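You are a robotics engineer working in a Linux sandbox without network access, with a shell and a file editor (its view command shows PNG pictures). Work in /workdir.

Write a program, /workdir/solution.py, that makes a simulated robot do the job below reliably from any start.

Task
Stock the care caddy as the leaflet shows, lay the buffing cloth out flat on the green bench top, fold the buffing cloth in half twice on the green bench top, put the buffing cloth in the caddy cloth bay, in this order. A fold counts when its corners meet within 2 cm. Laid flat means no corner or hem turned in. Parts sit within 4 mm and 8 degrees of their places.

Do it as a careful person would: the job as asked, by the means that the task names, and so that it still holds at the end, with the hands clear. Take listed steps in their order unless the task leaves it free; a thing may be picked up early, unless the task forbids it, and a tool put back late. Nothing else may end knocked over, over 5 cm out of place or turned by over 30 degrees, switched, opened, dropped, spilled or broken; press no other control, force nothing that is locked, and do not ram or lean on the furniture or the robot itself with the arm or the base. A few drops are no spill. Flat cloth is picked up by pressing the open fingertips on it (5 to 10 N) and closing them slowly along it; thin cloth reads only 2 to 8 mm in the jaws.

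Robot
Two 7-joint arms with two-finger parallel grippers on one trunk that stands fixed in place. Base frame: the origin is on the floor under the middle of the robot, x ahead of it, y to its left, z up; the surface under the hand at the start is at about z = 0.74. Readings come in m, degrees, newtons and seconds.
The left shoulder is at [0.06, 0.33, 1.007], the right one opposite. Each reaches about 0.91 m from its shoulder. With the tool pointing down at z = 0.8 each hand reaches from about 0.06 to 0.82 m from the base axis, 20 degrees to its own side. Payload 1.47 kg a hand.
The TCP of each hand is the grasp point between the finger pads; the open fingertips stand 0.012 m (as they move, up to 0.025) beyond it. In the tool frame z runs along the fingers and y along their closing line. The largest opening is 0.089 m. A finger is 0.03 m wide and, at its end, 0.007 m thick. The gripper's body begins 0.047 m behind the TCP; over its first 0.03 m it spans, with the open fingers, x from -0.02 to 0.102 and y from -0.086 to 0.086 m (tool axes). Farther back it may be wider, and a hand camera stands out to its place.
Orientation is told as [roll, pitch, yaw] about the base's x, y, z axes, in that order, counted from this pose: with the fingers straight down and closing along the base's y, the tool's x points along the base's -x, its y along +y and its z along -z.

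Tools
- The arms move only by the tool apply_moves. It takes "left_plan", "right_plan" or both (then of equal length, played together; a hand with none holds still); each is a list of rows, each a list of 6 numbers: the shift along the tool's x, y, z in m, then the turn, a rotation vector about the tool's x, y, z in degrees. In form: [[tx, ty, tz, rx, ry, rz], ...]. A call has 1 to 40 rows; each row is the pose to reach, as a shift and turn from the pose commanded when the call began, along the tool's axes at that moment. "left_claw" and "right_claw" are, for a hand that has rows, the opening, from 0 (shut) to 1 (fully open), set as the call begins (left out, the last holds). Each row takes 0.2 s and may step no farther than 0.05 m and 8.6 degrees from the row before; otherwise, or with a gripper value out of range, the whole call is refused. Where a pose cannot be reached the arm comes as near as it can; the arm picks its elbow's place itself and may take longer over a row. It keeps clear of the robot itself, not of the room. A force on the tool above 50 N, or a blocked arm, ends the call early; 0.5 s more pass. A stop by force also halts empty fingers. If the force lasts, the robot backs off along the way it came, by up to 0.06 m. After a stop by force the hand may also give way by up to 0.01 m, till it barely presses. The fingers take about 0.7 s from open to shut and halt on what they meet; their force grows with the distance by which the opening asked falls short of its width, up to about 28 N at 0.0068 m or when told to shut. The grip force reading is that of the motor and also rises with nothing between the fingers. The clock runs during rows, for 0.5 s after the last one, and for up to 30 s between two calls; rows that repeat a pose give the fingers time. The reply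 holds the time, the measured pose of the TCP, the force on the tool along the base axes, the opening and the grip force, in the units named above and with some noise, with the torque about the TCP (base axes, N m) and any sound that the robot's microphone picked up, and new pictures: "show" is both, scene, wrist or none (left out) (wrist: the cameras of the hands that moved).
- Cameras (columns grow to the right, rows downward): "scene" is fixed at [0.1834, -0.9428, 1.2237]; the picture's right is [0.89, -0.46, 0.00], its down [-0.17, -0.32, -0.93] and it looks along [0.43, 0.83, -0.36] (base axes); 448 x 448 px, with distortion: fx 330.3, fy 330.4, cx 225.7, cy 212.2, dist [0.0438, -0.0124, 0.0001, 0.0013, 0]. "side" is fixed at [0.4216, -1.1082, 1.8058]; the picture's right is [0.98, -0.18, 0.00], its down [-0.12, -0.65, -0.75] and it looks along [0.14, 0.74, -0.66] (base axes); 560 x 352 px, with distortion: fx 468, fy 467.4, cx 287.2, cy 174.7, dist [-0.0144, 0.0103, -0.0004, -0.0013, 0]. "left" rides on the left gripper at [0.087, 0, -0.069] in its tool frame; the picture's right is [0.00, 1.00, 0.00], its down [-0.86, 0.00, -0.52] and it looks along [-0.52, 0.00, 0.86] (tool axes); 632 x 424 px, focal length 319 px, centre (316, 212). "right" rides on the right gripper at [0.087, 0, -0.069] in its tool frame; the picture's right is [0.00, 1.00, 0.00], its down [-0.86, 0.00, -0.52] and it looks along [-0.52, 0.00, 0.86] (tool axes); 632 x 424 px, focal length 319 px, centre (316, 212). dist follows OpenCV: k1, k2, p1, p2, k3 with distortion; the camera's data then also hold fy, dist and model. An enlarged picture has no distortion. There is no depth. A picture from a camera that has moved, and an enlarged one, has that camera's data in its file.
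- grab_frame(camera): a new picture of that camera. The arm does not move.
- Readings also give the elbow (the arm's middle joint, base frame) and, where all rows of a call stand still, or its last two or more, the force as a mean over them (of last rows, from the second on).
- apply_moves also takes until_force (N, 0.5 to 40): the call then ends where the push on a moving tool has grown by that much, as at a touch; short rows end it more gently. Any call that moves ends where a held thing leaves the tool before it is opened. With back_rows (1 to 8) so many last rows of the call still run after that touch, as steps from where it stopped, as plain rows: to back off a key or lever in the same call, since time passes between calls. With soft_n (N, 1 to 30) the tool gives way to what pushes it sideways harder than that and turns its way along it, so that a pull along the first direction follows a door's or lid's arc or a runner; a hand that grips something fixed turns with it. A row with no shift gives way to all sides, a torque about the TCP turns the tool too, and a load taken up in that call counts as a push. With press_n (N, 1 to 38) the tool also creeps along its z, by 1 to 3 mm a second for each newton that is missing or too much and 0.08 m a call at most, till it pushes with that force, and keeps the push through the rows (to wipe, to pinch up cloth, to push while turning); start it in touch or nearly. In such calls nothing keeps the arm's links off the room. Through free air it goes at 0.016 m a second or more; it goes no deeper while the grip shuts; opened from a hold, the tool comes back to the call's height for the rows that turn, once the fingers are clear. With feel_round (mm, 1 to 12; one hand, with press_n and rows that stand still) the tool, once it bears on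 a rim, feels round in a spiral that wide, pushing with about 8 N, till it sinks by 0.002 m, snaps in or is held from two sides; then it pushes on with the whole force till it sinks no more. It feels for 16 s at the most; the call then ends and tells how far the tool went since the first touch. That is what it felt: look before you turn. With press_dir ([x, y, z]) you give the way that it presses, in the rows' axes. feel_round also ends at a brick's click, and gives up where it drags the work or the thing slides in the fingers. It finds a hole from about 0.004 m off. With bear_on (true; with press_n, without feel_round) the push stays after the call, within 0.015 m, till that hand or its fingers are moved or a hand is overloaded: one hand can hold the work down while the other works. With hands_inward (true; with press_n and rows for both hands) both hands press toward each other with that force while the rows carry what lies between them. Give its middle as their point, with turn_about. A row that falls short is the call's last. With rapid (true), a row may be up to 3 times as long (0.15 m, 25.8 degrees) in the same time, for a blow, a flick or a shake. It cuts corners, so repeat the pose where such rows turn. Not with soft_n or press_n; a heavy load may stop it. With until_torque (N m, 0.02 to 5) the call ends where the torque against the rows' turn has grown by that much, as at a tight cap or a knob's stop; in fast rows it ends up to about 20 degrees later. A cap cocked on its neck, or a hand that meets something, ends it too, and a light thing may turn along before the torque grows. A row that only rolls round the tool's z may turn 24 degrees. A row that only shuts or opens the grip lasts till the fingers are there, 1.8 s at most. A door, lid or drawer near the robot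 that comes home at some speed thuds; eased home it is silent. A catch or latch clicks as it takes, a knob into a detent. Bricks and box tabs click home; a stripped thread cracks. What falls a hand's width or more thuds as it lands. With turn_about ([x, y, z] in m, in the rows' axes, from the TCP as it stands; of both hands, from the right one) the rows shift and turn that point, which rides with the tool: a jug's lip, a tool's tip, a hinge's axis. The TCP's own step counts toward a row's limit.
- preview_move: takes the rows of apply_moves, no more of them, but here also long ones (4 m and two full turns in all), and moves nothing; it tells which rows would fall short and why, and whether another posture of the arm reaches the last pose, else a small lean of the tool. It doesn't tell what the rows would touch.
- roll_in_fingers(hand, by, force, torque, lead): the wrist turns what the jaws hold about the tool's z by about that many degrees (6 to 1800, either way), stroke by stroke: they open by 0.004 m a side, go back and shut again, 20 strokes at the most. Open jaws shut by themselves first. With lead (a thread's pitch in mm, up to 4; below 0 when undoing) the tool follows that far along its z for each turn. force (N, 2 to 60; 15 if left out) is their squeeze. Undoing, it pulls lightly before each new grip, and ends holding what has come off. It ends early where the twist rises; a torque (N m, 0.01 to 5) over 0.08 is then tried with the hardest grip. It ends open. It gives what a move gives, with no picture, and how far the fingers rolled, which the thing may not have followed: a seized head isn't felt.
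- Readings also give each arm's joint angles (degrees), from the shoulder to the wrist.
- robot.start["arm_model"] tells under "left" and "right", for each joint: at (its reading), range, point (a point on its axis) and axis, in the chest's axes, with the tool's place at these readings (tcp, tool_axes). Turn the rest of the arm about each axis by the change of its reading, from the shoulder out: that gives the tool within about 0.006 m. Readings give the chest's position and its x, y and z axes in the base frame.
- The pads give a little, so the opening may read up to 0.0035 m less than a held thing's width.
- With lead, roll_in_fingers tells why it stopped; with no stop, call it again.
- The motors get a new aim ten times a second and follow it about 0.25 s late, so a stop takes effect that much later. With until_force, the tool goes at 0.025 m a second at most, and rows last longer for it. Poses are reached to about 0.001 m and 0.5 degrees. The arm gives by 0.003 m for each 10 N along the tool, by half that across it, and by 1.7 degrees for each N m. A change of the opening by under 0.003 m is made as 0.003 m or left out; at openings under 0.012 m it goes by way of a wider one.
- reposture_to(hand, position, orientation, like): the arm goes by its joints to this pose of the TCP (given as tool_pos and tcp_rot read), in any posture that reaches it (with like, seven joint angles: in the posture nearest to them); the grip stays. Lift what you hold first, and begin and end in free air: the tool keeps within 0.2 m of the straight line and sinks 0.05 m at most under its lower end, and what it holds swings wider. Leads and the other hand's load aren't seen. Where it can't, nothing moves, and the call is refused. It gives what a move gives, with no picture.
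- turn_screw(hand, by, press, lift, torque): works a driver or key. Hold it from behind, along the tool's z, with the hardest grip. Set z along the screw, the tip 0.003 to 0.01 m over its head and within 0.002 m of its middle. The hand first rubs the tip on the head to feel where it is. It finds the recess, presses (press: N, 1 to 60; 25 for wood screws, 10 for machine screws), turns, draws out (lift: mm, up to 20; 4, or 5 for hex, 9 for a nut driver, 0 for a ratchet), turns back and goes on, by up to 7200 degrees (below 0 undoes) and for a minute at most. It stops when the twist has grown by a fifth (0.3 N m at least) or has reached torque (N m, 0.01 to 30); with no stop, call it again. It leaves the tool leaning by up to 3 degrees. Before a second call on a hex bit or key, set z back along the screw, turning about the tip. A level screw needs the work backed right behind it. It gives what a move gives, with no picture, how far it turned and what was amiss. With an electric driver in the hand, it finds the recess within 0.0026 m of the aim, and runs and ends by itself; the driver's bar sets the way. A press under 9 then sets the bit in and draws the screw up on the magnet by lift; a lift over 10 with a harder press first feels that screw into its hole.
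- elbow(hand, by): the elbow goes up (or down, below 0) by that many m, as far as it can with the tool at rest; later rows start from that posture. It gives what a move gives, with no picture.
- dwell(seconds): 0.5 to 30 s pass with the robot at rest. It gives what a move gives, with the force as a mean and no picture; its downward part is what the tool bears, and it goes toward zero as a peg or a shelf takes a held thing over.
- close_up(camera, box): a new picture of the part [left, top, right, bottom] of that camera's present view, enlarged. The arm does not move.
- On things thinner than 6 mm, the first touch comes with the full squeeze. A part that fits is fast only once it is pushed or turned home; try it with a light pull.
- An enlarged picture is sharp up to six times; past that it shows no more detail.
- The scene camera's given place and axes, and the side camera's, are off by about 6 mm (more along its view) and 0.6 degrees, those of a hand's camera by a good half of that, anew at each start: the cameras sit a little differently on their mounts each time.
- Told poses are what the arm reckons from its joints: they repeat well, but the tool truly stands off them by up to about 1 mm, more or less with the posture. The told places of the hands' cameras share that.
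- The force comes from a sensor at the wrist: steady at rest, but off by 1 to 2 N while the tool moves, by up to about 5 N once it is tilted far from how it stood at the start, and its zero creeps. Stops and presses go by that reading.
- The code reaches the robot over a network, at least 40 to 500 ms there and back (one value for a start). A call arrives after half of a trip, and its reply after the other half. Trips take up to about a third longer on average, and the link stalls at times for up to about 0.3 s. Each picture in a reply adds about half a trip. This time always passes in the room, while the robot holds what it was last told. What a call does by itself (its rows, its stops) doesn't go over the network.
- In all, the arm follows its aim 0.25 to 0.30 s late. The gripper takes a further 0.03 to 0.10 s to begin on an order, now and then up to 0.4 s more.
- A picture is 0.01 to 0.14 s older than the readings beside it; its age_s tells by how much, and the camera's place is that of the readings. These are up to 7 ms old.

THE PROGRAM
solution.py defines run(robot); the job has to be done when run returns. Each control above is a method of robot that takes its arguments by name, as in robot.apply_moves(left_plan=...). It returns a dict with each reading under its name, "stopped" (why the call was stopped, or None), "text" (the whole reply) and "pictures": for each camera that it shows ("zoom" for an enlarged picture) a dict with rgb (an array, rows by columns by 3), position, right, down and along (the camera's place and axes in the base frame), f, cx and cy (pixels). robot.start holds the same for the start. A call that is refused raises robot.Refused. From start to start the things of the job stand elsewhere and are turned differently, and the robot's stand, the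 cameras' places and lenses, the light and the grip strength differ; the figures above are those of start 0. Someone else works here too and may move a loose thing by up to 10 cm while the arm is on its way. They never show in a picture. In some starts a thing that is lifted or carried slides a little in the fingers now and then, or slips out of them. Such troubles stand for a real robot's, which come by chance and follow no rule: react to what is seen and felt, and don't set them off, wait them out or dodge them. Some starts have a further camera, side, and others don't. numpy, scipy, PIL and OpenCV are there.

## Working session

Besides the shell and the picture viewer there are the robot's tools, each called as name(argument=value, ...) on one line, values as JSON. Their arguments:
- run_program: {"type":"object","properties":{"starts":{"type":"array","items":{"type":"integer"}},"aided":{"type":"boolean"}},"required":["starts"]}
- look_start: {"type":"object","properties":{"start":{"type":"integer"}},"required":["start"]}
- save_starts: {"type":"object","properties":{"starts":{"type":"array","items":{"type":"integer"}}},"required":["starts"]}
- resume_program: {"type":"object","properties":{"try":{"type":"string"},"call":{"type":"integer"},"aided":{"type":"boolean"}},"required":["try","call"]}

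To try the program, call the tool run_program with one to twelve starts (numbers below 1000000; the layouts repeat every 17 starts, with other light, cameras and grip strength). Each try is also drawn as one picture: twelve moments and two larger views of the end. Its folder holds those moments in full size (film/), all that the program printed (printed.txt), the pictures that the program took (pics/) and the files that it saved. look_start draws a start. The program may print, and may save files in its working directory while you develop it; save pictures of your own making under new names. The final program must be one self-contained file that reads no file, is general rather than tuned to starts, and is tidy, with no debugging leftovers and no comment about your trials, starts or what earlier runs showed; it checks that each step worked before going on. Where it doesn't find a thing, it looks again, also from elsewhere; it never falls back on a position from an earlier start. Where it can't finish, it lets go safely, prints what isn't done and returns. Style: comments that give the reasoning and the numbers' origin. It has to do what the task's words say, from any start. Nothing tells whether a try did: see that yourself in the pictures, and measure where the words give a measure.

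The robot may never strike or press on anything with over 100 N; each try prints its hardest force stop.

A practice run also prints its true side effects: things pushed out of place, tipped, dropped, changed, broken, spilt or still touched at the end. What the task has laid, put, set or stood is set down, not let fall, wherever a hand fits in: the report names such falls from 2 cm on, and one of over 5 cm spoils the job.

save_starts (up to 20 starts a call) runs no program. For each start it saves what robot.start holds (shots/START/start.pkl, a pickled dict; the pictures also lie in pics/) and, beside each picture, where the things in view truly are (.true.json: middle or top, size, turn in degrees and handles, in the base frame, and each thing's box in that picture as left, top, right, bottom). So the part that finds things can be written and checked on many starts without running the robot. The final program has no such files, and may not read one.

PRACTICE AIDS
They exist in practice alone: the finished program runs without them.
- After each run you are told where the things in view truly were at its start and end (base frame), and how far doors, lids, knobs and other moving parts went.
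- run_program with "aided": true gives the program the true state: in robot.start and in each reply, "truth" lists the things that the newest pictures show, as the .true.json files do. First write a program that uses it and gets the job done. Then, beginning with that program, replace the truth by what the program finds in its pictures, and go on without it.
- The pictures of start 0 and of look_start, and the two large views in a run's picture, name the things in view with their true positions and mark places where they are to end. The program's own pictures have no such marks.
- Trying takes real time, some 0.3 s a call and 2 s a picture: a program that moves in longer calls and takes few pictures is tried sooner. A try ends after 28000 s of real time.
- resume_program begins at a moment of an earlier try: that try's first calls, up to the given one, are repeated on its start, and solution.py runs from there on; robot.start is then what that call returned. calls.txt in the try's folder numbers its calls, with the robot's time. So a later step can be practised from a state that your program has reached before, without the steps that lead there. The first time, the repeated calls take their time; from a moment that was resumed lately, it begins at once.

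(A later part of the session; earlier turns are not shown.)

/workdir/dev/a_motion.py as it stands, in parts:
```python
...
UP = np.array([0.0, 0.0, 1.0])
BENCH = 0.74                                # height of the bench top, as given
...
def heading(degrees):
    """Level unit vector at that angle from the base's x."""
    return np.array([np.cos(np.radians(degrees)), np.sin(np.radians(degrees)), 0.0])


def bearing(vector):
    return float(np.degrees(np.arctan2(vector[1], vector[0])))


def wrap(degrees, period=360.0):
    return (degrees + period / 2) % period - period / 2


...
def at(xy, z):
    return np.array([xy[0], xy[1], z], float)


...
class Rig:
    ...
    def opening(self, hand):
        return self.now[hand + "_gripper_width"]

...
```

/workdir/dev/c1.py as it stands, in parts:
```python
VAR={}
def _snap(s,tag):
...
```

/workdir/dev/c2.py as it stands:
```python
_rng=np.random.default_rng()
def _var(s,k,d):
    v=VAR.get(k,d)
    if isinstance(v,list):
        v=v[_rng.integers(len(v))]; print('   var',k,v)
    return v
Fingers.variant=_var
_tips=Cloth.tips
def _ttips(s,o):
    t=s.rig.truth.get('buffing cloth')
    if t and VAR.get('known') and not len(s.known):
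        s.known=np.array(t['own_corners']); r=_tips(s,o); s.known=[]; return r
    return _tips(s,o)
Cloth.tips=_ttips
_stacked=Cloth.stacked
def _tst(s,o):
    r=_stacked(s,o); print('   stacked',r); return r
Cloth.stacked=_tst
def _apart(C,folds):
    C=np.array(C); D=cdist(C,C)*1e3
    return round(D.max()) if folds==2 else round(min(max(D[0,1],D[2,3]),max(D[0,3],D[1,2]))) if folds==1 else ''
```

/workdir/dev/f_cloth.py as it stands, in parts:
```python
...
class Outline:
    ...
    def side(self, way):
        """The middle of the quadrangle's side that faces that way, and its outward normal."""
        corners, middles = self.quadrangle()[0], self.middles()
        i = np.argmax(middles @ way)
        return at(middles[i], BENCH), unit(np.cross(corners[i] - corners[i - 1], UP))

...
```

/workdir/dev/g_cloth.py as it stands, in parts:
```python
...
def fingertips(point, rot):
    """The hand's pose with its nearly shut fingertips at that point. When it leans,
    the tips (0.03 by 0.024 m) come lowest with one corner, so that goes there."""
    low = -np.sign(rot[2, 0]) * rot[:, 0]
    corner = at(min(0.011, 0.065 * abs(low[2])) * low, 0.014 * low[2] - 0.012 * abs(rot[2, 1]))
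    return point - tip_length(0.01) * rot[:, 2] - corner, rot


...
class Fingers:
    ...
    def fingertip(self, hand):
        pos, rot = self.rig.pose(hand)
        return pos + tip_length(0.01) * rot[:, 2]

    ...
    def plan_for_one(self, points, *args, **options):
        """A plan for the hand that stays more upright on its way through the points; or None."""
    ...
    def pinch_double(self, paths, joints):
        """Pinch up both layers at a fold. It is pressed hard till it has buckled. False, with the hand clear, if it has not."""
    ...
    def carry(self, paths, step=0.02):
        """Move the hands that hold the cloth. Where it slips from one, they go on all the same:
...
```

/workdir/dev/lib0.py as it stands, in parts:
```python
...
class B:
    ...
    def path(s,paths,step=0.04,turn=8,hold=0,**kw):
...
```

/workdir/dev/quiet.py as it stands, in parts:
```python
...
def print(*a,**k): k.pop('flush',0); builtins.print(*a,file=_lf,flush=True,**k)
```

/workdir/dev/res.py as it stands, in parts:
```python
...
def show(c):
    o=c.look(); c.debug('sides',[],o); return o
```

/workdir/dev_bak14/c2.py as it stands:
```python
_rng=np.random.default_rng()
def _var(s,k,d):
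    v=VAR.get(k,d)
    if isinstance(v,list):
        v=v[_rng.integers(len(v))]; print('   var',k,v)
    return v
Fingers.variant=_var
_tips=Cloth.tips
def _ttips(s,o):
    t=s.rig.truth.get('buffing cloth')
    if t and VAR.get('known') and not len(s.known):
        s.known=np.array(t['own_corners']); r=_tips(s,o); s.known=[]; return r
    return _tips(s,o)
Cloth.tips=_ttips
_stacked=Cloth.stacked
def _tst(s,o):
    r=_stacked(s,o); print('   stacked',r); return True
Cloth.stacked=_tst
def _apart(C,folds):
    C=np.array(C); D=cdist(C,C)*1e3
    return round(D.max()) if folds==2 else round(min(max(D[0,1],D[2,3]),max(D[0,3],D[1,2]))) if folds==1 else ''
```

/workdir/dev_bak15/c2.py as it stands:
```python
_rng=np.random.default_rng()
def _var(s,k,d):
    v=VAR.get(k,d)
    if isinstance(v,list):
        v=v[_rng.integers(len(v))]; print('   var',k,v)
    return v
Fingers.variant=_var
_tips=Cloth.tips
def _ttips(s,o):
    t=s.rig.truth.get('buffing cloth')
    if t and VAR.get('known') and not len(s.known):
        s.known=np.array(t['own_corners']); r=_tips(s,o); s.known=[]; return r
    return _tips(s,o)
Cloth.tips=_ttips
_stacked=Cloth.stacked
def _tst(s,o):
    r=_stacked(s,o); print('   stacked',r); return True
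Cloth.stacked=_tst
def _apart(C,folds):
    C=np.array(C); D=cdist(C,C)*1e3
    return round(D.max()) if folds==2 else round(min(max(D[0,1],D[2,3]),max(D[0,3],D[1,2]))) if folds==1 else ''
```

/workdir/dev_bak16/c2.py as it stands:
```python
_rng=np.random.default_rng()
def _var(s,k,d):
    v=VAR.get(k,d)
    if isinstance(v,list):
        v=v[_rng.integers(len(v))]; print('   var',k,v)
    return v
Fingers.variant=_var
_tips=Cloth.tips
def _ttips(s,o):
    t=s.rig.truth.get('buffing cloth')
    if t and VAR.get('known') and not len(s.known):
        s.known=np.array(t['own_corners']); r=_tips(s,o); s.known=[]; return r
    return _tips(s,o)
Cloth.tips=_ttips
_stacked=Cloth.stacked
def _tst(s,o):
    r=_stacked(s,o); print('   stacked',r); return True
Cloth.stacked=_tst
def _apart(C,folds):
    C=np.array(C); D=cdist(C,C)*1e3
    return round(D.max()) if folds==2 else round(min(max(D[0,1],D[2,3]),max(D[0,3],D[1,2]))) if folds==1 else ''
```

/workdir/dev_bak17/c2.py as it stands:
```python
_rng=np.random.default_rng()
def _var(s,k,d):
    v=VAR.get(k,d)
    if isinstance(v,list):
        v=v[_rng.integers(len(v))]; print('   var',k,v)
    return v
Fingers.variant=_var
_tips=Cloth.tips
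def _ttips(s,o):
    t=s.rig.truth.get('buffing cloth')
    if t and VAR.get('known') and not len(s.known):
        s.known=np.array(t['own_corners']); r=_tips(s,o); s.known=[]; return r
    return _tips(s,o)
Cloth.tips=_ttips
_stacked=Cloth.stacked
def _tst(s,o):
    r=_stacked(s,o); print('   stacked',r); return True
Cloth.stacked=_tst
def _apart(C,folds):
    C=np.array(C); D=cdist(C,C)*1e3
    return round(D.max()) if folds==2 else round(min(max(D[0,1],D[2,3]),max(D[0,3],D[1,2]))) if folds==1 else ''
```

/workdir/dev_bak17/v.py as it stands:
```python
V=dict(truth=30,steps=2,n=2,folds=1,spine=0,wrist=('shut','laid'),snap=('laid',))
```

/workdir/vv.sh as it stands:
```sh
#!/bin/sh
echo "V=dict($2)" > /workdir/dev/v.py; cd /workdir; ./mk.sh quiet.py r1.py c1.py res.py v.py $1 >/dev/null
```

```bash
cd /workdir && cat dev/a_motion.py
```

```text
import contextlib
import itertools

import cv2
import numpy as np
from scipy import ndimage, optimize
from scipy.spatial.distance import cdist
from scipy.spatial.transform import Rotation

HANDS = ("left", "right")
OTHER = {"left": "right", "right": "left"}
UP = np.array([0.0, 0.0, 1.0])
BENCH = 0.74                                # height of the bench top, as given

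# ---------------------------------------------------------------------------
# The hand, from the robot's description
# ---------------------------------------------------------------------------
FINGERS_DOWN = np.diag([-1.0, 1.0, -1.0])   # tool axes at roll = pitch = yaw = 0
FULL_OPENING = 0.089
CAMERA_AT = np.array([0.087, 0.0, -0.069])  # in the tool's frame


class Failed(Exception):
    """A step could not be done; the text says which."""


def tip_length(opening):
    """How far the fingertips stand beyond the TCP. They swing on links, from
    0.012 m when open to 0.025 m (the values between: touched on the bench)."""
    return float(np.interp(opening, [0.0, 0.022, 0.044, 0.067, 0.089],
                           [0.0242, 0.025, 0.0237, 0.0195, 0.012]))


def hand_boxes(opening):
    """The hand as boxes (two corners each, tool frame), measured in pictures
    of one hand taken by the other. The first ten are the fingers and their links."""
    tip, pad = tip_length(opening), opening / 2
    finger = [(0.0, 0.008, 0.008), (0.008, 0.040, 0.014), (0.040, 0.052, 0.024),
              (0.052, 0.064, 0.033), (0.064, 0.095, 0.044)]     # from and to (behind the tip), thickness
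    boxes = [[(-0.016, side * pad, tip - end), (0.016, side * (pad + thick), tip - start)]
             for side in (1, -1) for start, end, thick in finger]
    boxes += [[(-0.024, -0.053, -0.100), (0.030, 0.053, -0.047)],     # body
              [(-0.038, -0.053, -0.190), (0.038, 0.053, -0.100)],
              [(-0.058, -0.016, -0.122), (-0.030, 0.016, -0.080)],    # box on its back
              [(0.030, -0.006, -0.130), (0.075, 0.006, -0.090)],      # the camera and its stalk
              [(0.073, -0.016, -0.100), (0.112, 0.016, -0.063)]]
    return np.array(boxes)


def box_points(box, spacing):
    """Points on a box's faces, corners included, at most `spacing` apart."""
    counts = np.ceil(np.abs(box[1] - box[0]) / spacing).astype(int) + 1
    index = np.indices(counts).reshape(3, -1).T
    index = index[((index == 0) | (index == counts - 1)).any(1)]
    return box[0] + index / (counts - 1) * (box[1] - box[0])


def hand_points(opening, spacing=0.011):
    return np.vstack([box_points(box, spacing) for box in hand_boxes(opening)])


class Block:
    """An obstacle: a box whose upright edges are rounded by `radius`, so also a cylinder."""

    def __init__(self, centre, axes, half, radius=0.0):
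        self.centre, self.axes, self.half, self.radius = centre, axes, np.array(half), radius

    def points(self):
        return self.centre + box_points(np.array([-self.half, self.half]), 0.05) @ self.axes.T

    def distance(self, points):
        beyond = np.maximum(np.abs((points - self.centre) @ self.axes) - self.half, 0)
        sideways = np.maximum(np.hypot(beyond[..., 0], beyond[..., 1]) - self.radius, 0)
        return np.hypot(sideways, beyond[..., 2])


def turn(axis, angle):
    """Rotation matrix about a unit axis, angle in radians (Rodrigues)."""
    x, y, z = axis
    cross = np.array([[0, -z, y], [z, 0, -x], [-y, x, 0]])
    return np.eye(3) + np.sin(angle) * cross + (1 - np.cos(angle)) * cross @ cross


def rotvec(matrix):
    return Rotation.from_matrix(matrix).as_rotvec()


def heading(degrees):
    """Level unit vector at that angle from the base's x."""
    return np.array([np.cos(np.radians(degrees)), np.sin(np.radians(degrees)), 0.0])


def bearing(vector):
    return float(np.degrees(np.arctan2(vector[1], vector[0])))


def wrap(degrees, period=360.0):
    return (degrees + period / 2) % period - period / 2


def unit(vector):
    return np.asarray(vector, float) / max(np.linalg.norm(vector), 1e-9)


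def at(xy, z):
    return np.array([xy[0], xy[1], z], float)


def attitude(yaw, lean=0.0, toward=0.0):
    """Tool axes: fingers down, turned by yaw, then leant so that the tips
    swing by `lean` degrees toward the heading `toward`."""
    return (turn(np.cross(heading(toward), UP), np.radians(lean))
            @ turn(UP, np.radians(yaw)) @ FINGERS_DOWN)


# ---------------------------------------------------------------------------
# Kinematics. The robot does not keep its arms off the room, so every path is
# first played through on this model.
# ---------------------------------------------------------------------------
class Chain:
    """One arm, built from robot.start["arm_model"]."""

    HAND = hand_points(0.06, spacing=0.035)

    def __init__(self, model, chest):
        self.zero = np.radians(model["at"])
        self.limits = np.radians(model["range"])
        self.points = np.array(model["point"]) + chest
        self.axes = np.array([unit(a) for a in model["axis"]])
        self.tcp = np.array(model["tcp"]) + chest
        self.tool = np.array(model["tool_axes"]).T
        self.shoulder = self.points[0]

    def forward(self, q):
        """TCP, tool axes, and each joint's point and axis at the angles q."""
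        rot, shift = np.eye(3), np.zeros(3)
        points, axes = np.empty((7, 3)), np.empty((7, 3))
        for i in range(7):
            points[i] = rot @ self.points[i] + shift
            axes[i] = rot @ self.axes[i]
            rot = rot @ turn(self.axes[i], q[i] - self.zero[i])
            shift = points[i] - rot @ self.points[i]
        return rot @ self.tcp + shift, rot @ self.tool, points, axes

    @staticmethod
    def swivel(points):
        """Angle of the elbow about the line shoulder-wrist; 0 is on top, and
        it grows toward the robot's left."""
        line = unit(points[4] - points[0])
        left = unit(np.cross(UP, line))
        elbow = points[3] - points[0]
        return np.arctan2(elbow @ left, elbow @ np.cross(line, left))

    def solve(self, q, pos, rot, swivel=None, rounds=8):
        """Joint angles for a pose by least-norm steps from q, which is how
        the robot itself picks its elbow. None if the pose is not reached."""
        q = np.array(q, float)
        for _ in range(rounds):
            p, r, points, axes = self.forward(q)
            error = np.r_[pos - p, rotvec(rot @ r.T)]
            jac = np.vstack([np.cross(axes, p - points).T, axes.T])
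            if swivel is not None:
                now = self.swivel(points)
                slope = [(self.swivel(self.forward(q + 1e-4 * e)[2]) - now) / 1e-4
                         for e in np.eye(7)]
                jac = np.vstack([jac, 0.2 * np.array(slope)])
                error = np.r_[error, 0.2 * (swivel - now)]
            if np.abs(error).max() < 3e-4:
                return q
            step = jac.T @ np.linalg.solve(jac @ jac.T + 1e-5 * np.eye(len(error)), error)
            q += step * min(1.0, 0.4 / np.abs(step).max())
        return None

    def posture(self, pos, rot, swivel, like=None):
        """Joint angles with the elbow above, swung by `swivel` (radians). The shoulder's three
        joints can put it there in two ways; the one is taken that is nearer to the angles `like`."""
        azimuth = np.radians(bearing(pos - self.shoulder))
        sense = self.axes[0][2]        # the left arm counts its odd joints the other way
        side = np.sign(swivel)
        seed = np.array([sense * (azimuth + 1.3 * side), 0.5 * abs(side),
                         -sense * 1.3 * side, 1.9, 0.0, 1.2, 0.0])
        r = self.forward(seed)[1]
        seed[6] = sense * np.arctan2(rot[:, 0] @ r[:, 1], rot[:, 0] @ r[:, 0])
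        q = self.solve(seed, pos, rot, swivel, rounds=40)
        if q is None:
            return None
        twins = np.array([q, np.r_[q[0] + np.pi, -q[1], q[2] + np.pi, q[3:]]])
        twins[:, 0::2] = wrap(twins[:, 0::2], 2 * np.pi)
        if like is None or np.argmin(np.abs(twins - like)[:, :3].sum(1)) == 0:
            return twins[0]
        return self.solve(twins[1], pos, rot, swivel)

    def spheres(self, q):
        """Centres and radii of spheres round the links and on the hand. The
        housings at the elbow stand 0.115 m out to one side, those at the wrist 0.08 m."""
        p, r, points, axes = self.forward(q)
        elbow, wrist = points[3], points[4]
        housing = elbow + 0.07 * axes[3]
        arm = [elbow, housing, points[2], 0.6 * housing + 0.4 * wrist, 0.3 * elbow + 0.7 * wrist,
               wrist + 0.035 * axes[5], wrist - 0.035 * axes[5], points[6]]
        return (np.vstack([arm, p - 0.21 * r[:, 2], p + self.HAND @ r.T]),
                np.r_[np.full(9, 0.048), np.zeros(len(self.HAND))])


def between(start, goal, share, spin):
    """The pose part of the way from start to goal. `spin` adds whole turns
    about the fingers' axis, to go round the way that joint 7 has room for."""
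    (p0, r0), (p1, r1) = start, goal
    axis = np.cross(r0[:, 2], r1[:, 2])
    swing = np.arctan2(np.linalg.norm(axis), r0[:, 2] @ r1[:, 2])
    axis = unit(axis)
    rest = (turn(axis, swing) @ r0).T @ r1
    twist = np.arctan2(rest[1, 0], rest[0, 0]) + 2 * np.pi * spin
    return (p0 + share * (p1 - p0), turn(axis, share * swing) @ r0 @ turn(UP, share * twist),
            np.degrees(np.hypot(swing, twist)))


class Rig:
    """The robot, moved by poses in the base frame."""

    # Swivels of the elbows to choose from, the usual one first. The left elbow leans inward, away
    # from the wall, and so far that the upper arm does not pass the upright, where it could flip.
    SWIVELS = {"left": np.radians([-30, -45, -37, -60, -15, -75, 20, 40]), "right": np.radians([0, -25, -50, 20])}
    # Room kept to the joints' ends (degrees): near them the robot swings its elbow.
    MARGIN = np.radians([[12, 12, 12, 22, 12, 12, 35], [12, 12, 12, 10, 12, 12, 35]])

    def __init__(self, robot):
        self.robot = robot
        self.now = robot.start
        chest = np.array(robot.start["chest position"])
        self.chain = {h: Chain(robot.start["arm_model"][h], chest) for h in HANDS}
        self.mount = {h: np.zeros(6) for h in HANDS}   # the cameras' errors, once measured
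        self.light = {}                                # the green top's colour in each
        self.wall_y = None
        self.obstacles = []      # Blocks that the whole arm keeps off

    def call(self, name, **args):
        reply = getattr(self.robot, name)(**args)
        if "left_tool_pos" in reply:
            self.now = reply
        return reply

    def pose(self, hand):
        rot = Rotation.from_euler("xyz", self.now[hand + "_tcp_rot"], degrees=True)
        return np.array(self.now[hand + "_tool_pos"]), rot.as_matrix() @ FINGERS_DOWN

    def joints(self):
        return {h: np.radians(self.now[h + "_joint angles"]) for h in HANDS}

    def opening(self, hand):
        return self.now[hand + "_gripper_width"]

    # -- planning -------------------------------------------------------------
    def off_the_room(self, centres, radii):
        """The least distance of these spheres from the wall and the obstacles."""
        wall = np.inf if self.wall_y is None else (self.wall_y - centres[:, 1] - radii).min()
        return min([wall] + [(block.distance(centres) - radii).min() for block in self.obstacles])

    def room(self, joints, hands):
        """The least distance of these arms from the wall, the obstacles and the other arm. The
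        robot itself halts where a link comes within 0.03 m of the other arm, so that much is taken off."""
        spheres = {h: self.chain[h].spheres(joints[h]) for h in HANDS}
        (left, left_radii), (right, right_radii) = spheres.values()
        link = (left_radii[:, None] + right_radii) > 0
        least = (cdist(left, right) - left_radii[:, None] - right_radii - np.where(link, 0.035, 0.012)).min()
        return min([least] + [self.off_the_room(*spheres[h]) for h in hands])

    def slack(self, joints, hands):
        """The least room that any joint has beyond its margin (radians). An upper arm that
        comes upright with the elbow bent sideways can flip over, so that counts as an end too."""
        least = np.inf
        for q, limits in ((joints[h], self.chain[h].limits) for h in hands):
            upright = max(abs(q[1]) - np.radians(15), 0.6 - abs(np.sin(q[2])))
            least = min(least, upright, (np.array([q - limits[:, 0], limits[:, 1] - q]) - self.MARGIN).min())
        return least

    def follow(self, joints, rows, lenient=False):
        """Joint angles after the hands' rows, or None if an arm falls short or comes
        too near a joint's end or an obstacle (unless it is leaving). What was planned
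        is done leniently, as an elbow is never quite where the plan had it."""
        slack = min(self.slack(joints, rows) - 0.03, 0) - 0.12 * lenient
        room = min(self.room(joints, rows) - 0.004, 0.008) - 0.004 * lenient
        joints = dict(joints)
        for poses in zip(*rows.values()):
            for hand, pose in zip(rows, poses):
                joints[hand] = self.chain[hand].solve(joints[hand], *pose)
                if joints[hand] is None:
                    return None
            if self.slack(joints, rows) < slack or self.room(joints, rows) < room:
                return None
        return joints

    def way(self, paths, joints=None, lenient=False):
        """The whole turns about the fingers (see `between`) with which the hands get along
        their paths, and the joint angles then; None for both if they can't."""
        joints = joints or self.joints()
        starts = {h: self.chain[h].forward(joints[h])[:2] for h in paths}
        for turns in itertools.product((0, 1, -1), repeat=len(paths)):
            spins = dict(zip(paths, turns))
            end = self.follow(joints, self.rows(starts, paths, 0.05, 12.0, spins), lenient)
            if end is not None:
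                return spins, end
        return None, None

    def harmless(self, paths):
        """Whether the arms touch nothing on these paths, though they may fall short or swing their elbows."""
        for hand, poses in self.rows({h: self.pose(h) for h in paths}, paths, 0.01, 4.0).items():
            chain, q = self.chain[hand], self.joints()[hand]
            least = min(self.off_the_room(*chain.spheres(q)) - 0.002, 0.02)
            for pose in poses:
                nearer = chain.solve(q, *pose)
                q = q if nearer is None else nearer
                if self.off_the_room(*chain.spheres(q)) < least:
                    return False
        return True

    def postures(self, poses, choices=None, room=0.012):
        """One after another, the joint angles that put these hands at their poses with that much room."""
        found = {h: {} for h in poses}
        orders = itertools.product(*(range(len(self.SWIVELS[h][:choices])) for h in poses))
        for order in sorted(orders, key=sum):
            joints = self.joints()
            for hand, i in zip(poses, order):
                if i not in found[hand]:
                    usual = found[hand].get(0)
                    q = self.chain[hand].posture(*poses[hand], self.SWIVELS[hand][i], usual)
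                    # The elbow has to get there from its usual place without the upper arm passing the upright.
                    found[hand][i] = None if i and q is not None and q[1] * usual[1] < 0 and abs(usual[1]) > 0.26 else q
                joints[hand] = found[hand][i]
                if found[hand].get(0) is None:      # out of reach, whatever the elbow does
                    return
            if all(q is not None for q in joints.values()):
                if self.slack(joints, poses) >= 0 and self.room(joints, poses) >= room:
                    yield joints

    def rehearsals(self, paths, choices=None, room=0.012):
        """One after another, the joint angles at the paths' first poses from which the hands get through the rest."""
        starts = {h: path[0] for h, path in paths.items()}
        rows = self.rows(starts, {h: path[1:] for h, path in paths.items()}, 0.06, 15.0)
        return (joints for joints in self.postures(starts, choices, room) if self.follow(joints, rows) is not None)

    def rehearse(self, paths, choices=None):
        return next(self.rehearsals(paths, choices), None)

    def fits(self, hand, poses):
        """Whether the hand, in its usual posture, can go through these poses."""
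        return self.rehearse({hand: poses}, choices=1) is not None

    @staticmethod
    def rows(starts, paths, step, degrees, spins=None):
        """The hands' paths, cut alike into rows of at most step and degrees."""
        here = dict(starts)
        rows = {h: [] for h in paths}
        for i in range(len(next(iter(paths.values())))):
            spin = {h: spins[h] if spins and i == 0 else 0 for h in paths}
            count = max(max(np.linalg.norm(paths[h][i][0] - here[h][0]) / step,
                            between(here[h], paths[h][i], 0, spin[h])[2] / degrees) for h in paths)
            count = max(1, int(np.ceil(count)))
            for h in paths:
                rows[h] += [between(here[h], paths[h][i], k / count, spin[h])[:2]
                            for k in range(1, count + 1)]
                here[h] = paths[h][i]
        return rows

    # -- moving ---------------------------------------------------------------
    def play(self, paths, step=0.04, degrees=8.0, hold=0, grip=None, anyway=False, **options):
        """Move the hands together through their lists of (position, axes).
        `anyway` is for short moves, such as letting go, that need not go well as long as they are harmless."""
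        spins = self.way(paths)[0] or self.way(paths, lenient=True)[0]
        if spins is None and not (anyway and self.harmless(paths)):
            raise Failed(f"there is no clear way for the {' and '.join(paths)} arm")
        starts = {h: self.pose(h) for h in paths}
        rows = {h: r + r[-1:] * hold for h, r in self.rows(starts, paths, step, degrees, spins).items()}
        for first in range(0, len(next(iter(rows.values()))), 40):
            for h in paths:
                pos, rot = starts[h]
                part = rows[h][first:first + 40]
                options[h + "_plan"] = [np.r_[(p - pos) @ rot, np.degrees(rotvec(rot.T @ r))].tolist()
                                        for p, r in part]
                if grip is not None:
                    options[h + "_claw"] = float(np.clip(grip / FULL_OPENING, 0, 1))
                starts[h] = part[-1]
            reply = self.call("apply_moves", **options)
            if reply["stopped"]:
                break
        return reply

    def go(self, hand, pos, rot=None, **options):
        rot = self.pose(hand)[1] if rot is None else rot
        return self.play({hand: [(np.asarray(pos, float), rot)]}, **options)

    def grip(self, hands, opening, rows=1, **options):
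        """Set the opening (m) with the arms at rest."""
        for h in [hands] if isinstance(hands, str) else hands:
            options[h + "_plan"] = [[0.0] * 6] * rows
            options[h + "_claw"] = float(np.clip(opening / FULL_OPENING, 0, 1))
        return self.call("apply_moves", **options)

    def swing_elbow(self, hand, goal=None, tolerance=8.0):
        """Bring the elbow to where it is at the joint angles `goal`, or to its usual place. The robot goes there
        by its joints; the tool then dips by 15 mm in a step of 25 degrees, or by 2.5 mm in one of 10. From a posture of
        another kind it swings wide, which is only done high above the things: False if it is not done for that reason."""
        chain, (pos, rot), joints = self.chain[hand], self.pose(hand), self.joints()
        now = chain.swivel(chain.forward(joints[hand])[2])
        swivel = self.SWIVELS[hand][0] if goal is None else chain.swivel(chain.forward(goal)[2])
        last = chain.posture(pos, rot, swivel, goal)
        if last is None or np.abs(last - joints[hand]).max() < np.radians(tolerance):
            return True
        if self.slack({**joints, hand: last}, [hand]) < -0.2 or self.room({**joints, hand: last}, [hand]) < 0:
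            return True
        steps, step = [joints[hand]], np.radians(10 if pos[2] < BENCH + 0.07 else 25)
        for value in np.linspace(now, swivel, int(np.ceil(abs(swivel - now) / step)) + 1)[1:-1]:
            q = chain.solve(steps[-1], pos, rot, value, rounds=30)
            if q is not None and self.slack({hand: q}, [hand]) > -0.15:
                steps.append(q)
        steps.append(last)
        for passed in (np.linspace(a, b, 9) for a, b in zip(steps, steps[1:])):
            swept = np.array([chain.spheres(q)[0][-len(chain.HAND):] for q in passed])
            room = min(self.room({**joints, hand: q}, [hand]) for q in passed)
            if np.abs(swept - swept[0]).max() > 0.03 and (swept[..., 2].min() < BENCH + 0.14 or room < -0.03):
                return False
        try:
            for q in steps[1:]:
                self.call("reposture_to", hand=hand, position=pos.tolist(),
                          orientation=list(self.now[hand + "_tcp_rot"]), like=np.degrees(q).tolist())
        except self.robot.Refused:
            pass        # nothing has moved then, and the next move is checked from where the elbow is
        return True

    def prepare(self, paths):
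        """Swing the elbows, if need be, so that the hands get along these paths. False if they can't."""
        if self.way(paths)[0] is not None:
            return True
        room = min(self.room(self.joints(), paths) - 0.004, 0.012)
        for joints in itertools.islice(self.rehearsals({h: [self.pose(h)] + p for h, p in paths.items()}, room=room), 3):
            for hand in paths:
                self.swing_elbow(hand, joints[hand], 2.0)
            if self.way(paths)[0] is not None:
                return True
        return self.way(paths, lenient=True)[0] is not None

    def insist(self, *choices, **options):
        """A short move that has to be made: the first of these paths that is clear, or else is harmless."""
        tests = (lambda paths: self.way(paths, lenient=True)[0], self.prepare, self.harmless)
        return self.play(next((paths for test in tests for paths in choices if test(paths)), choices[0]), anyway=True, **options)
```

```bash
cd /workdir && cat > dev/x32.py <<'EOF'
SNAP=(); WRIST=(); VAR.update(V)
def tc(c,h):
    C=np.array(c.rig.truth['buffing cloth']['own_corners']); return np.round((C-c.fingertip(h))*1e3).astype(int).tolist(),_apart(C,2)
def go(c,b,g):
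    print(V); c.folds=1; c.spines=[heading(V.get("spine",0))]
    o=show(c); edge,out=o.side(c.spines[0]); side=V.get('side',-90); turned=wrap(side-bearing(out)); lean=V.get('lean',16)
    point=at(edge-V.get('inset',0.007)*out,BENCH); y=c.right+0.135+0.025*heading(side)[1]
    pts=[point,point+0.05*UP,point+0.1*UP,point+0.15*UP,point+0.22*UP,at((c.near+0.05,y),BENCH+0.22),at((c.edge,y-0.1),BENCH+0.22),at((c.edge,y-0.1),BENCH+0.026),at((c.near+0.2,y),BENCH+0.026)]
    plan=c.plan_for_one(pts,-turned,turned,(c.WIDE,0.02),partner=bearing(-out) if lean else None,least=lean,turning=(5,6))
    (h,path),=plan[0].items()
    def mv(p,tag,step=0.03):
        c.carry({h:[p]},step)
        if tag: _snap(c,tag); print('  ',tag,(np.round(c.fingertip(h)*1e3).tolist(),c.rig.opening(h)),*tc(c,h))
    c.pinch_double(*plan); c.folds=2
    for i,p in enumerate(path[2:7]): mv(p,f'up{i}')
    rot=path[6][1]
    def to(x,yy,z,tag=None,step=0.03): mv(fingertips(at((x,yy),BENCH+z),rot),tag,step)
    for k,v in enumerate(V['lays']):
        print('lay',v)
        if v=='comb':
            to(c.edge,y-0.1,0.22); to(c.edge,y-0.1,0.12,'mid'); to(c.edge,y-0.1,0.026,'low'); to(c.front,y-0.1,0.016); to(c.near+0.2,y,0.016,'end')
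        if v=='drag':
            to(c.near-0.02,y,0.22); to(c.near,y,0.18); to(c.near+0.08,y,0.14,'mid');  to(c.near+0.2,y,0.07,'low'); to(c.near+0.28,y,0.016,'end')
        p=c.fingertip(h); to(p[0]-0.08,p[1],0.15); to(p[0]-0.12,p[1],0.22,'hang')
EOF
./vv.sh "x32.py c2.py" "spine=0,side=-90,lays=['comb','drag','comb','drag']"
```

```text
(no output)
```

resume_program(try="103_start75", call=243, aided=true)

```text
start 75: the program ran to its end; ended at 521 s after 75 calls; force stops 0; side effects: ck cloth is still touched; picture: runs/118_start75/film.png
truly, at the start (base frame, m): guitar polish bottle middle [0.365, -0.163, 0.796], turned -120.0 degrees; lemon oil bottle middle [0.333, -0.273, 0.789], turned 77.0 degrees; fret paste tin middle [0.32, 0.146, 0.753], turned -50.0 degrees; string cleaner stick middle [0.285, -0.28, 0.78], turned -107.0 degrees; fret eraser middle [0.343, -0.029, 0.754], turned 161.0 degrees; dusting brush middle [0.342, 0.026, 0.79], turned -79.0 degrees; buffing cloth middle [0.458, 0.246, 0.763], its own corners [[0.409, 0.25, 0.741], [0.428, 0.142, 0.741], [0.392, 0.236, 0.796], [0.547, 0.356, 0.741]], 23% lying open; green bench top top [0.678, 0.135, 0.74], turned 90.0 degrees; caddy cloth bay top [0.532, -0.036, 0.746], turned 90.0 degrees; care caddy middle [0.532, -0.102, 0.757], turned -90.0 degrees; care kit leaflet middle [0.841, -0.05, 0.873], turned -89.0 degrees
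truly, at the end (base frame, m): guitar polish bottle middle [0.598, -0.23, 0.804], turned -121.0 degrees; lemon oil bottle middle [0.598, -0.162, 0.797], turned 136.0 degrees; fret paste tin middle [0.531, -0.231, 0.775], turned 43.0 degrees; string cleaner stick middle [0.536, -0.161, 0.788], turned 173.0 degrees; fret eraser middle [0.467, -0.229, 0.774], turned 90.0 degrees; dusting brush middle [0.473, -0.16, 0.798], turned -80.0 degrees; buffing cloth middle [0.475, 0.275, 0.898], its own corners [[0.459, 0.323, 0.816], [0.455, 0.313, 0.81], [0.467, 0.307, 0.806], [0.494, 0.299, 0.817]], 10% lying open; green bench top top [0.678, 0.135, 0.74], turned 90.0 degrees; caddy cloth bay top [0.532, -0.036, 0.746], turned 90.0 degrees; preamp valve middle [0.631, -0.56, 0.786], turned -90.0 degrees; preamp valve middle [0.631, -0.624, 0.786], turned -90.0 degrees; power valve middle [0.695, -0.56, 0.801], turned -90.0 degrees; care caddy middle [0.532, -0.102, 0.757], turned -90.0 degrees; preamp valve middle [0.695, -0.624, 0.786], turned -90.0 degrees; valve rack middle [0.695, -0.592, 0.751], turned -90.0 degrees; power valve middle [0.759, -0.56, 0.801], turned -90.0 degrees
```

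```bash
cd /workdir; cut -c1-200 runs/118_start75/log.txt; cat dev/xs.py; O=v/a.png python3 dev/xs.py 5 390x260 118/75:x
```

```text
go 13:08:20
{'spine': 0, 'side': -90, 'lays': ['comb', 'drag', 'comb', 'drag']}
#4 t=433 LOOK folds=1 open=0.51 whole=True bay=0 neat=1 sides [148, 299, 148, 295] stray 6 mid [400, 259] truth [[329, 113, 746], [332, 108, 741], [329, 403, 741], [329, 406, 749]] 0.5 0.755 apart 9
#15 t=452 ridge l[457, 260, 740] yaw181 ln16 sw-29 F[0.3, -0.2, 12.2] w37.6
#18 t=461 shut l[458, 260, 745] yaw181 ln16 sw-29 F[0.3, 0.2, 5.0] w4.2
   up0 ([454.0, 261.0, 791.0], 0.0042) [[-96, -125, -45], [-93, -129, -50], [-91, 123, -50], [-90, 126, -42]] 255
   up1 ([456.0, 260.0, 844.0], 0.0042) [[-102, -68, -99], [-99, -72, -103], [-76, 83, -103], [-74, 86, -97]] 160
   up2 ([455.0, 261.0, 893.0], 0.0042) [[-69, -21, -151], [-63, -21, -152], [-48, 37, -152], [-51, 51, -148]] 74
   up3 ([456.0, 261.0, 964.0], 0.0042) [[-68, -20, -151], [-54, -19, -158], [-54, 21, -158], [-51, 46, -150]] 68
   up4 ([361.0, 235.0, 966.0], 0.0042) [[-17, 71, -152], [-9, 53, -161], [12, 46, -160], [45, 40, -151]] 69
lay comb
   mid ([224.0, 135.0, 865.0], 0.0042) [[-24, 74, -151], [-12, 57, -161], [4, 53, -159], [33, 48, -151]] 63
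   low ([223.0, 135.0, 771.0], 0.0042) [[-15, 81, -147], [11, 71, -155], [26, 79, -145], [58, 54, -98]] 92
   end ([511.0, 234.0, 761.0], 0.0042) [[-157, 47, -15], [-161, 39, -17], [-155, 47, -18], [-128, 12, -20]] 46
   hang ([390.0, 244.0, 964.0], 0.0042) [[-18, 73, -152], [-9, 64, -160], [5, 61, -161], [25, 52, -152]] 48
lay drag
   mid ([392.0, 234.0, 885.0], 0.0042) [[-33, 82, -144], [-34, 72, -144], [-19, 80, -144], [13, 50, -144]] 56
   low ([511.0, 235.0, 816.0], 0.0042) [[-123, 96, -75], [-124, 81, -75], [-113, 90, -75], [-97, 42, -73]] 60
   end ([591.0, 235.0, 760.0], 0.0042) [[-151, 81, -14], [-154, 68, -16], [-148, 74, -18], [-121, 29, -19]] 60
   hang ([471.0, 246.0, 966.0], 0.0042) [[-16, 72, -152], [-11, 62, -160], [3, 58, -161], [23, 50, -150]] 45
lay comb
   mid ([224.0, 135.0, 866.0], 0.0042) [[-24, 75, -150], [-16, 64, -159], [-1, 59, -161], [18, 51, -151]] 48
   low ([223.0, 135.0, 771.0], 0.0042) [[-37, 77, -145], [-16, 73, -156], [22, 78, -151], [40, 64, -131]] 79
   end ([512.0, 234.0, 761.0], 0.0042) [[-159, 42, -13], [-162, 29, -17], [-157, 35, -18], [-152, 49, -19]] 22
   hang ([393.0, 245.0, 965.0], 0.0042) [[-15, 72, -152], [-10, 65, -160], [3, 61, -161], [24, 58, -153]] 41
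lay drag
   mid ([392.0, 234.0, 886.0], 0.0042) [[-27, 84, -145], [-30, 71, -145], [-21, 70, -145], [14, 60, -145]] 48
   low ([512.0, 235.0, 816.0], 0.0042) [[-123, 94, -75], [-125, 78, -75], [-117, 85, -75], [-83, 83, -75]] 42
   end ([591.0, 234.0, 761.0], 0.0042) [[-151, 75, -19], [-154, 57, -20], [-150, 65, -20], [-123, 80, -20]] 39
   hang ([471.0, 245.0, 965.0], 0.0042) [[-12, 77, -150], [-15, 66, -156], [-3, 61, -159], [23, 58, -147]] 40
rt 186 89.30000000000007 13:11:25
# xs.py RUN/S pattern cols size : montage of snapshots
import sys,glob,pickle,os,cv2,numpy as np
ims=[]; cols=int(sys.argv[1]); W,H=map(int,sys.argv[2].split('x'))
for spec in sys.argv[3:]:
    run,pat=spec.split(':')
    for f in sorted(glob.glob(f'/workdir/runs/{run.replace("/","_start")}/{pat}*.pkl'),key=lambda f:os.path.basename(f)[1:4]):
        im=pickle.load(open(f,'rb'))['pic']['rgb'][:,:,::-1]; h,w=im.shape[:2]; k=min(w,int(h*W/H)); im=cv2.resize(np.ascontiguousarray(im[:,(w-k)//2:(w-k)//2+k]),(W,H),interpolation=cv2.INTER_AREA)
        cv2.putText(im,os.path.basename(f)[1:-4],(4,16),0,0.5,(255,255,255),2); ims.append(im)
while len(ims)%cols: ims.append(ims[0]*0)
cv2.imwrite(os.environ.get('O','/workdir/v/a.png'),np.vstack([np.hstack(ims[k:k+cols]) for k in range(0,len(ims),cols)]))
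```

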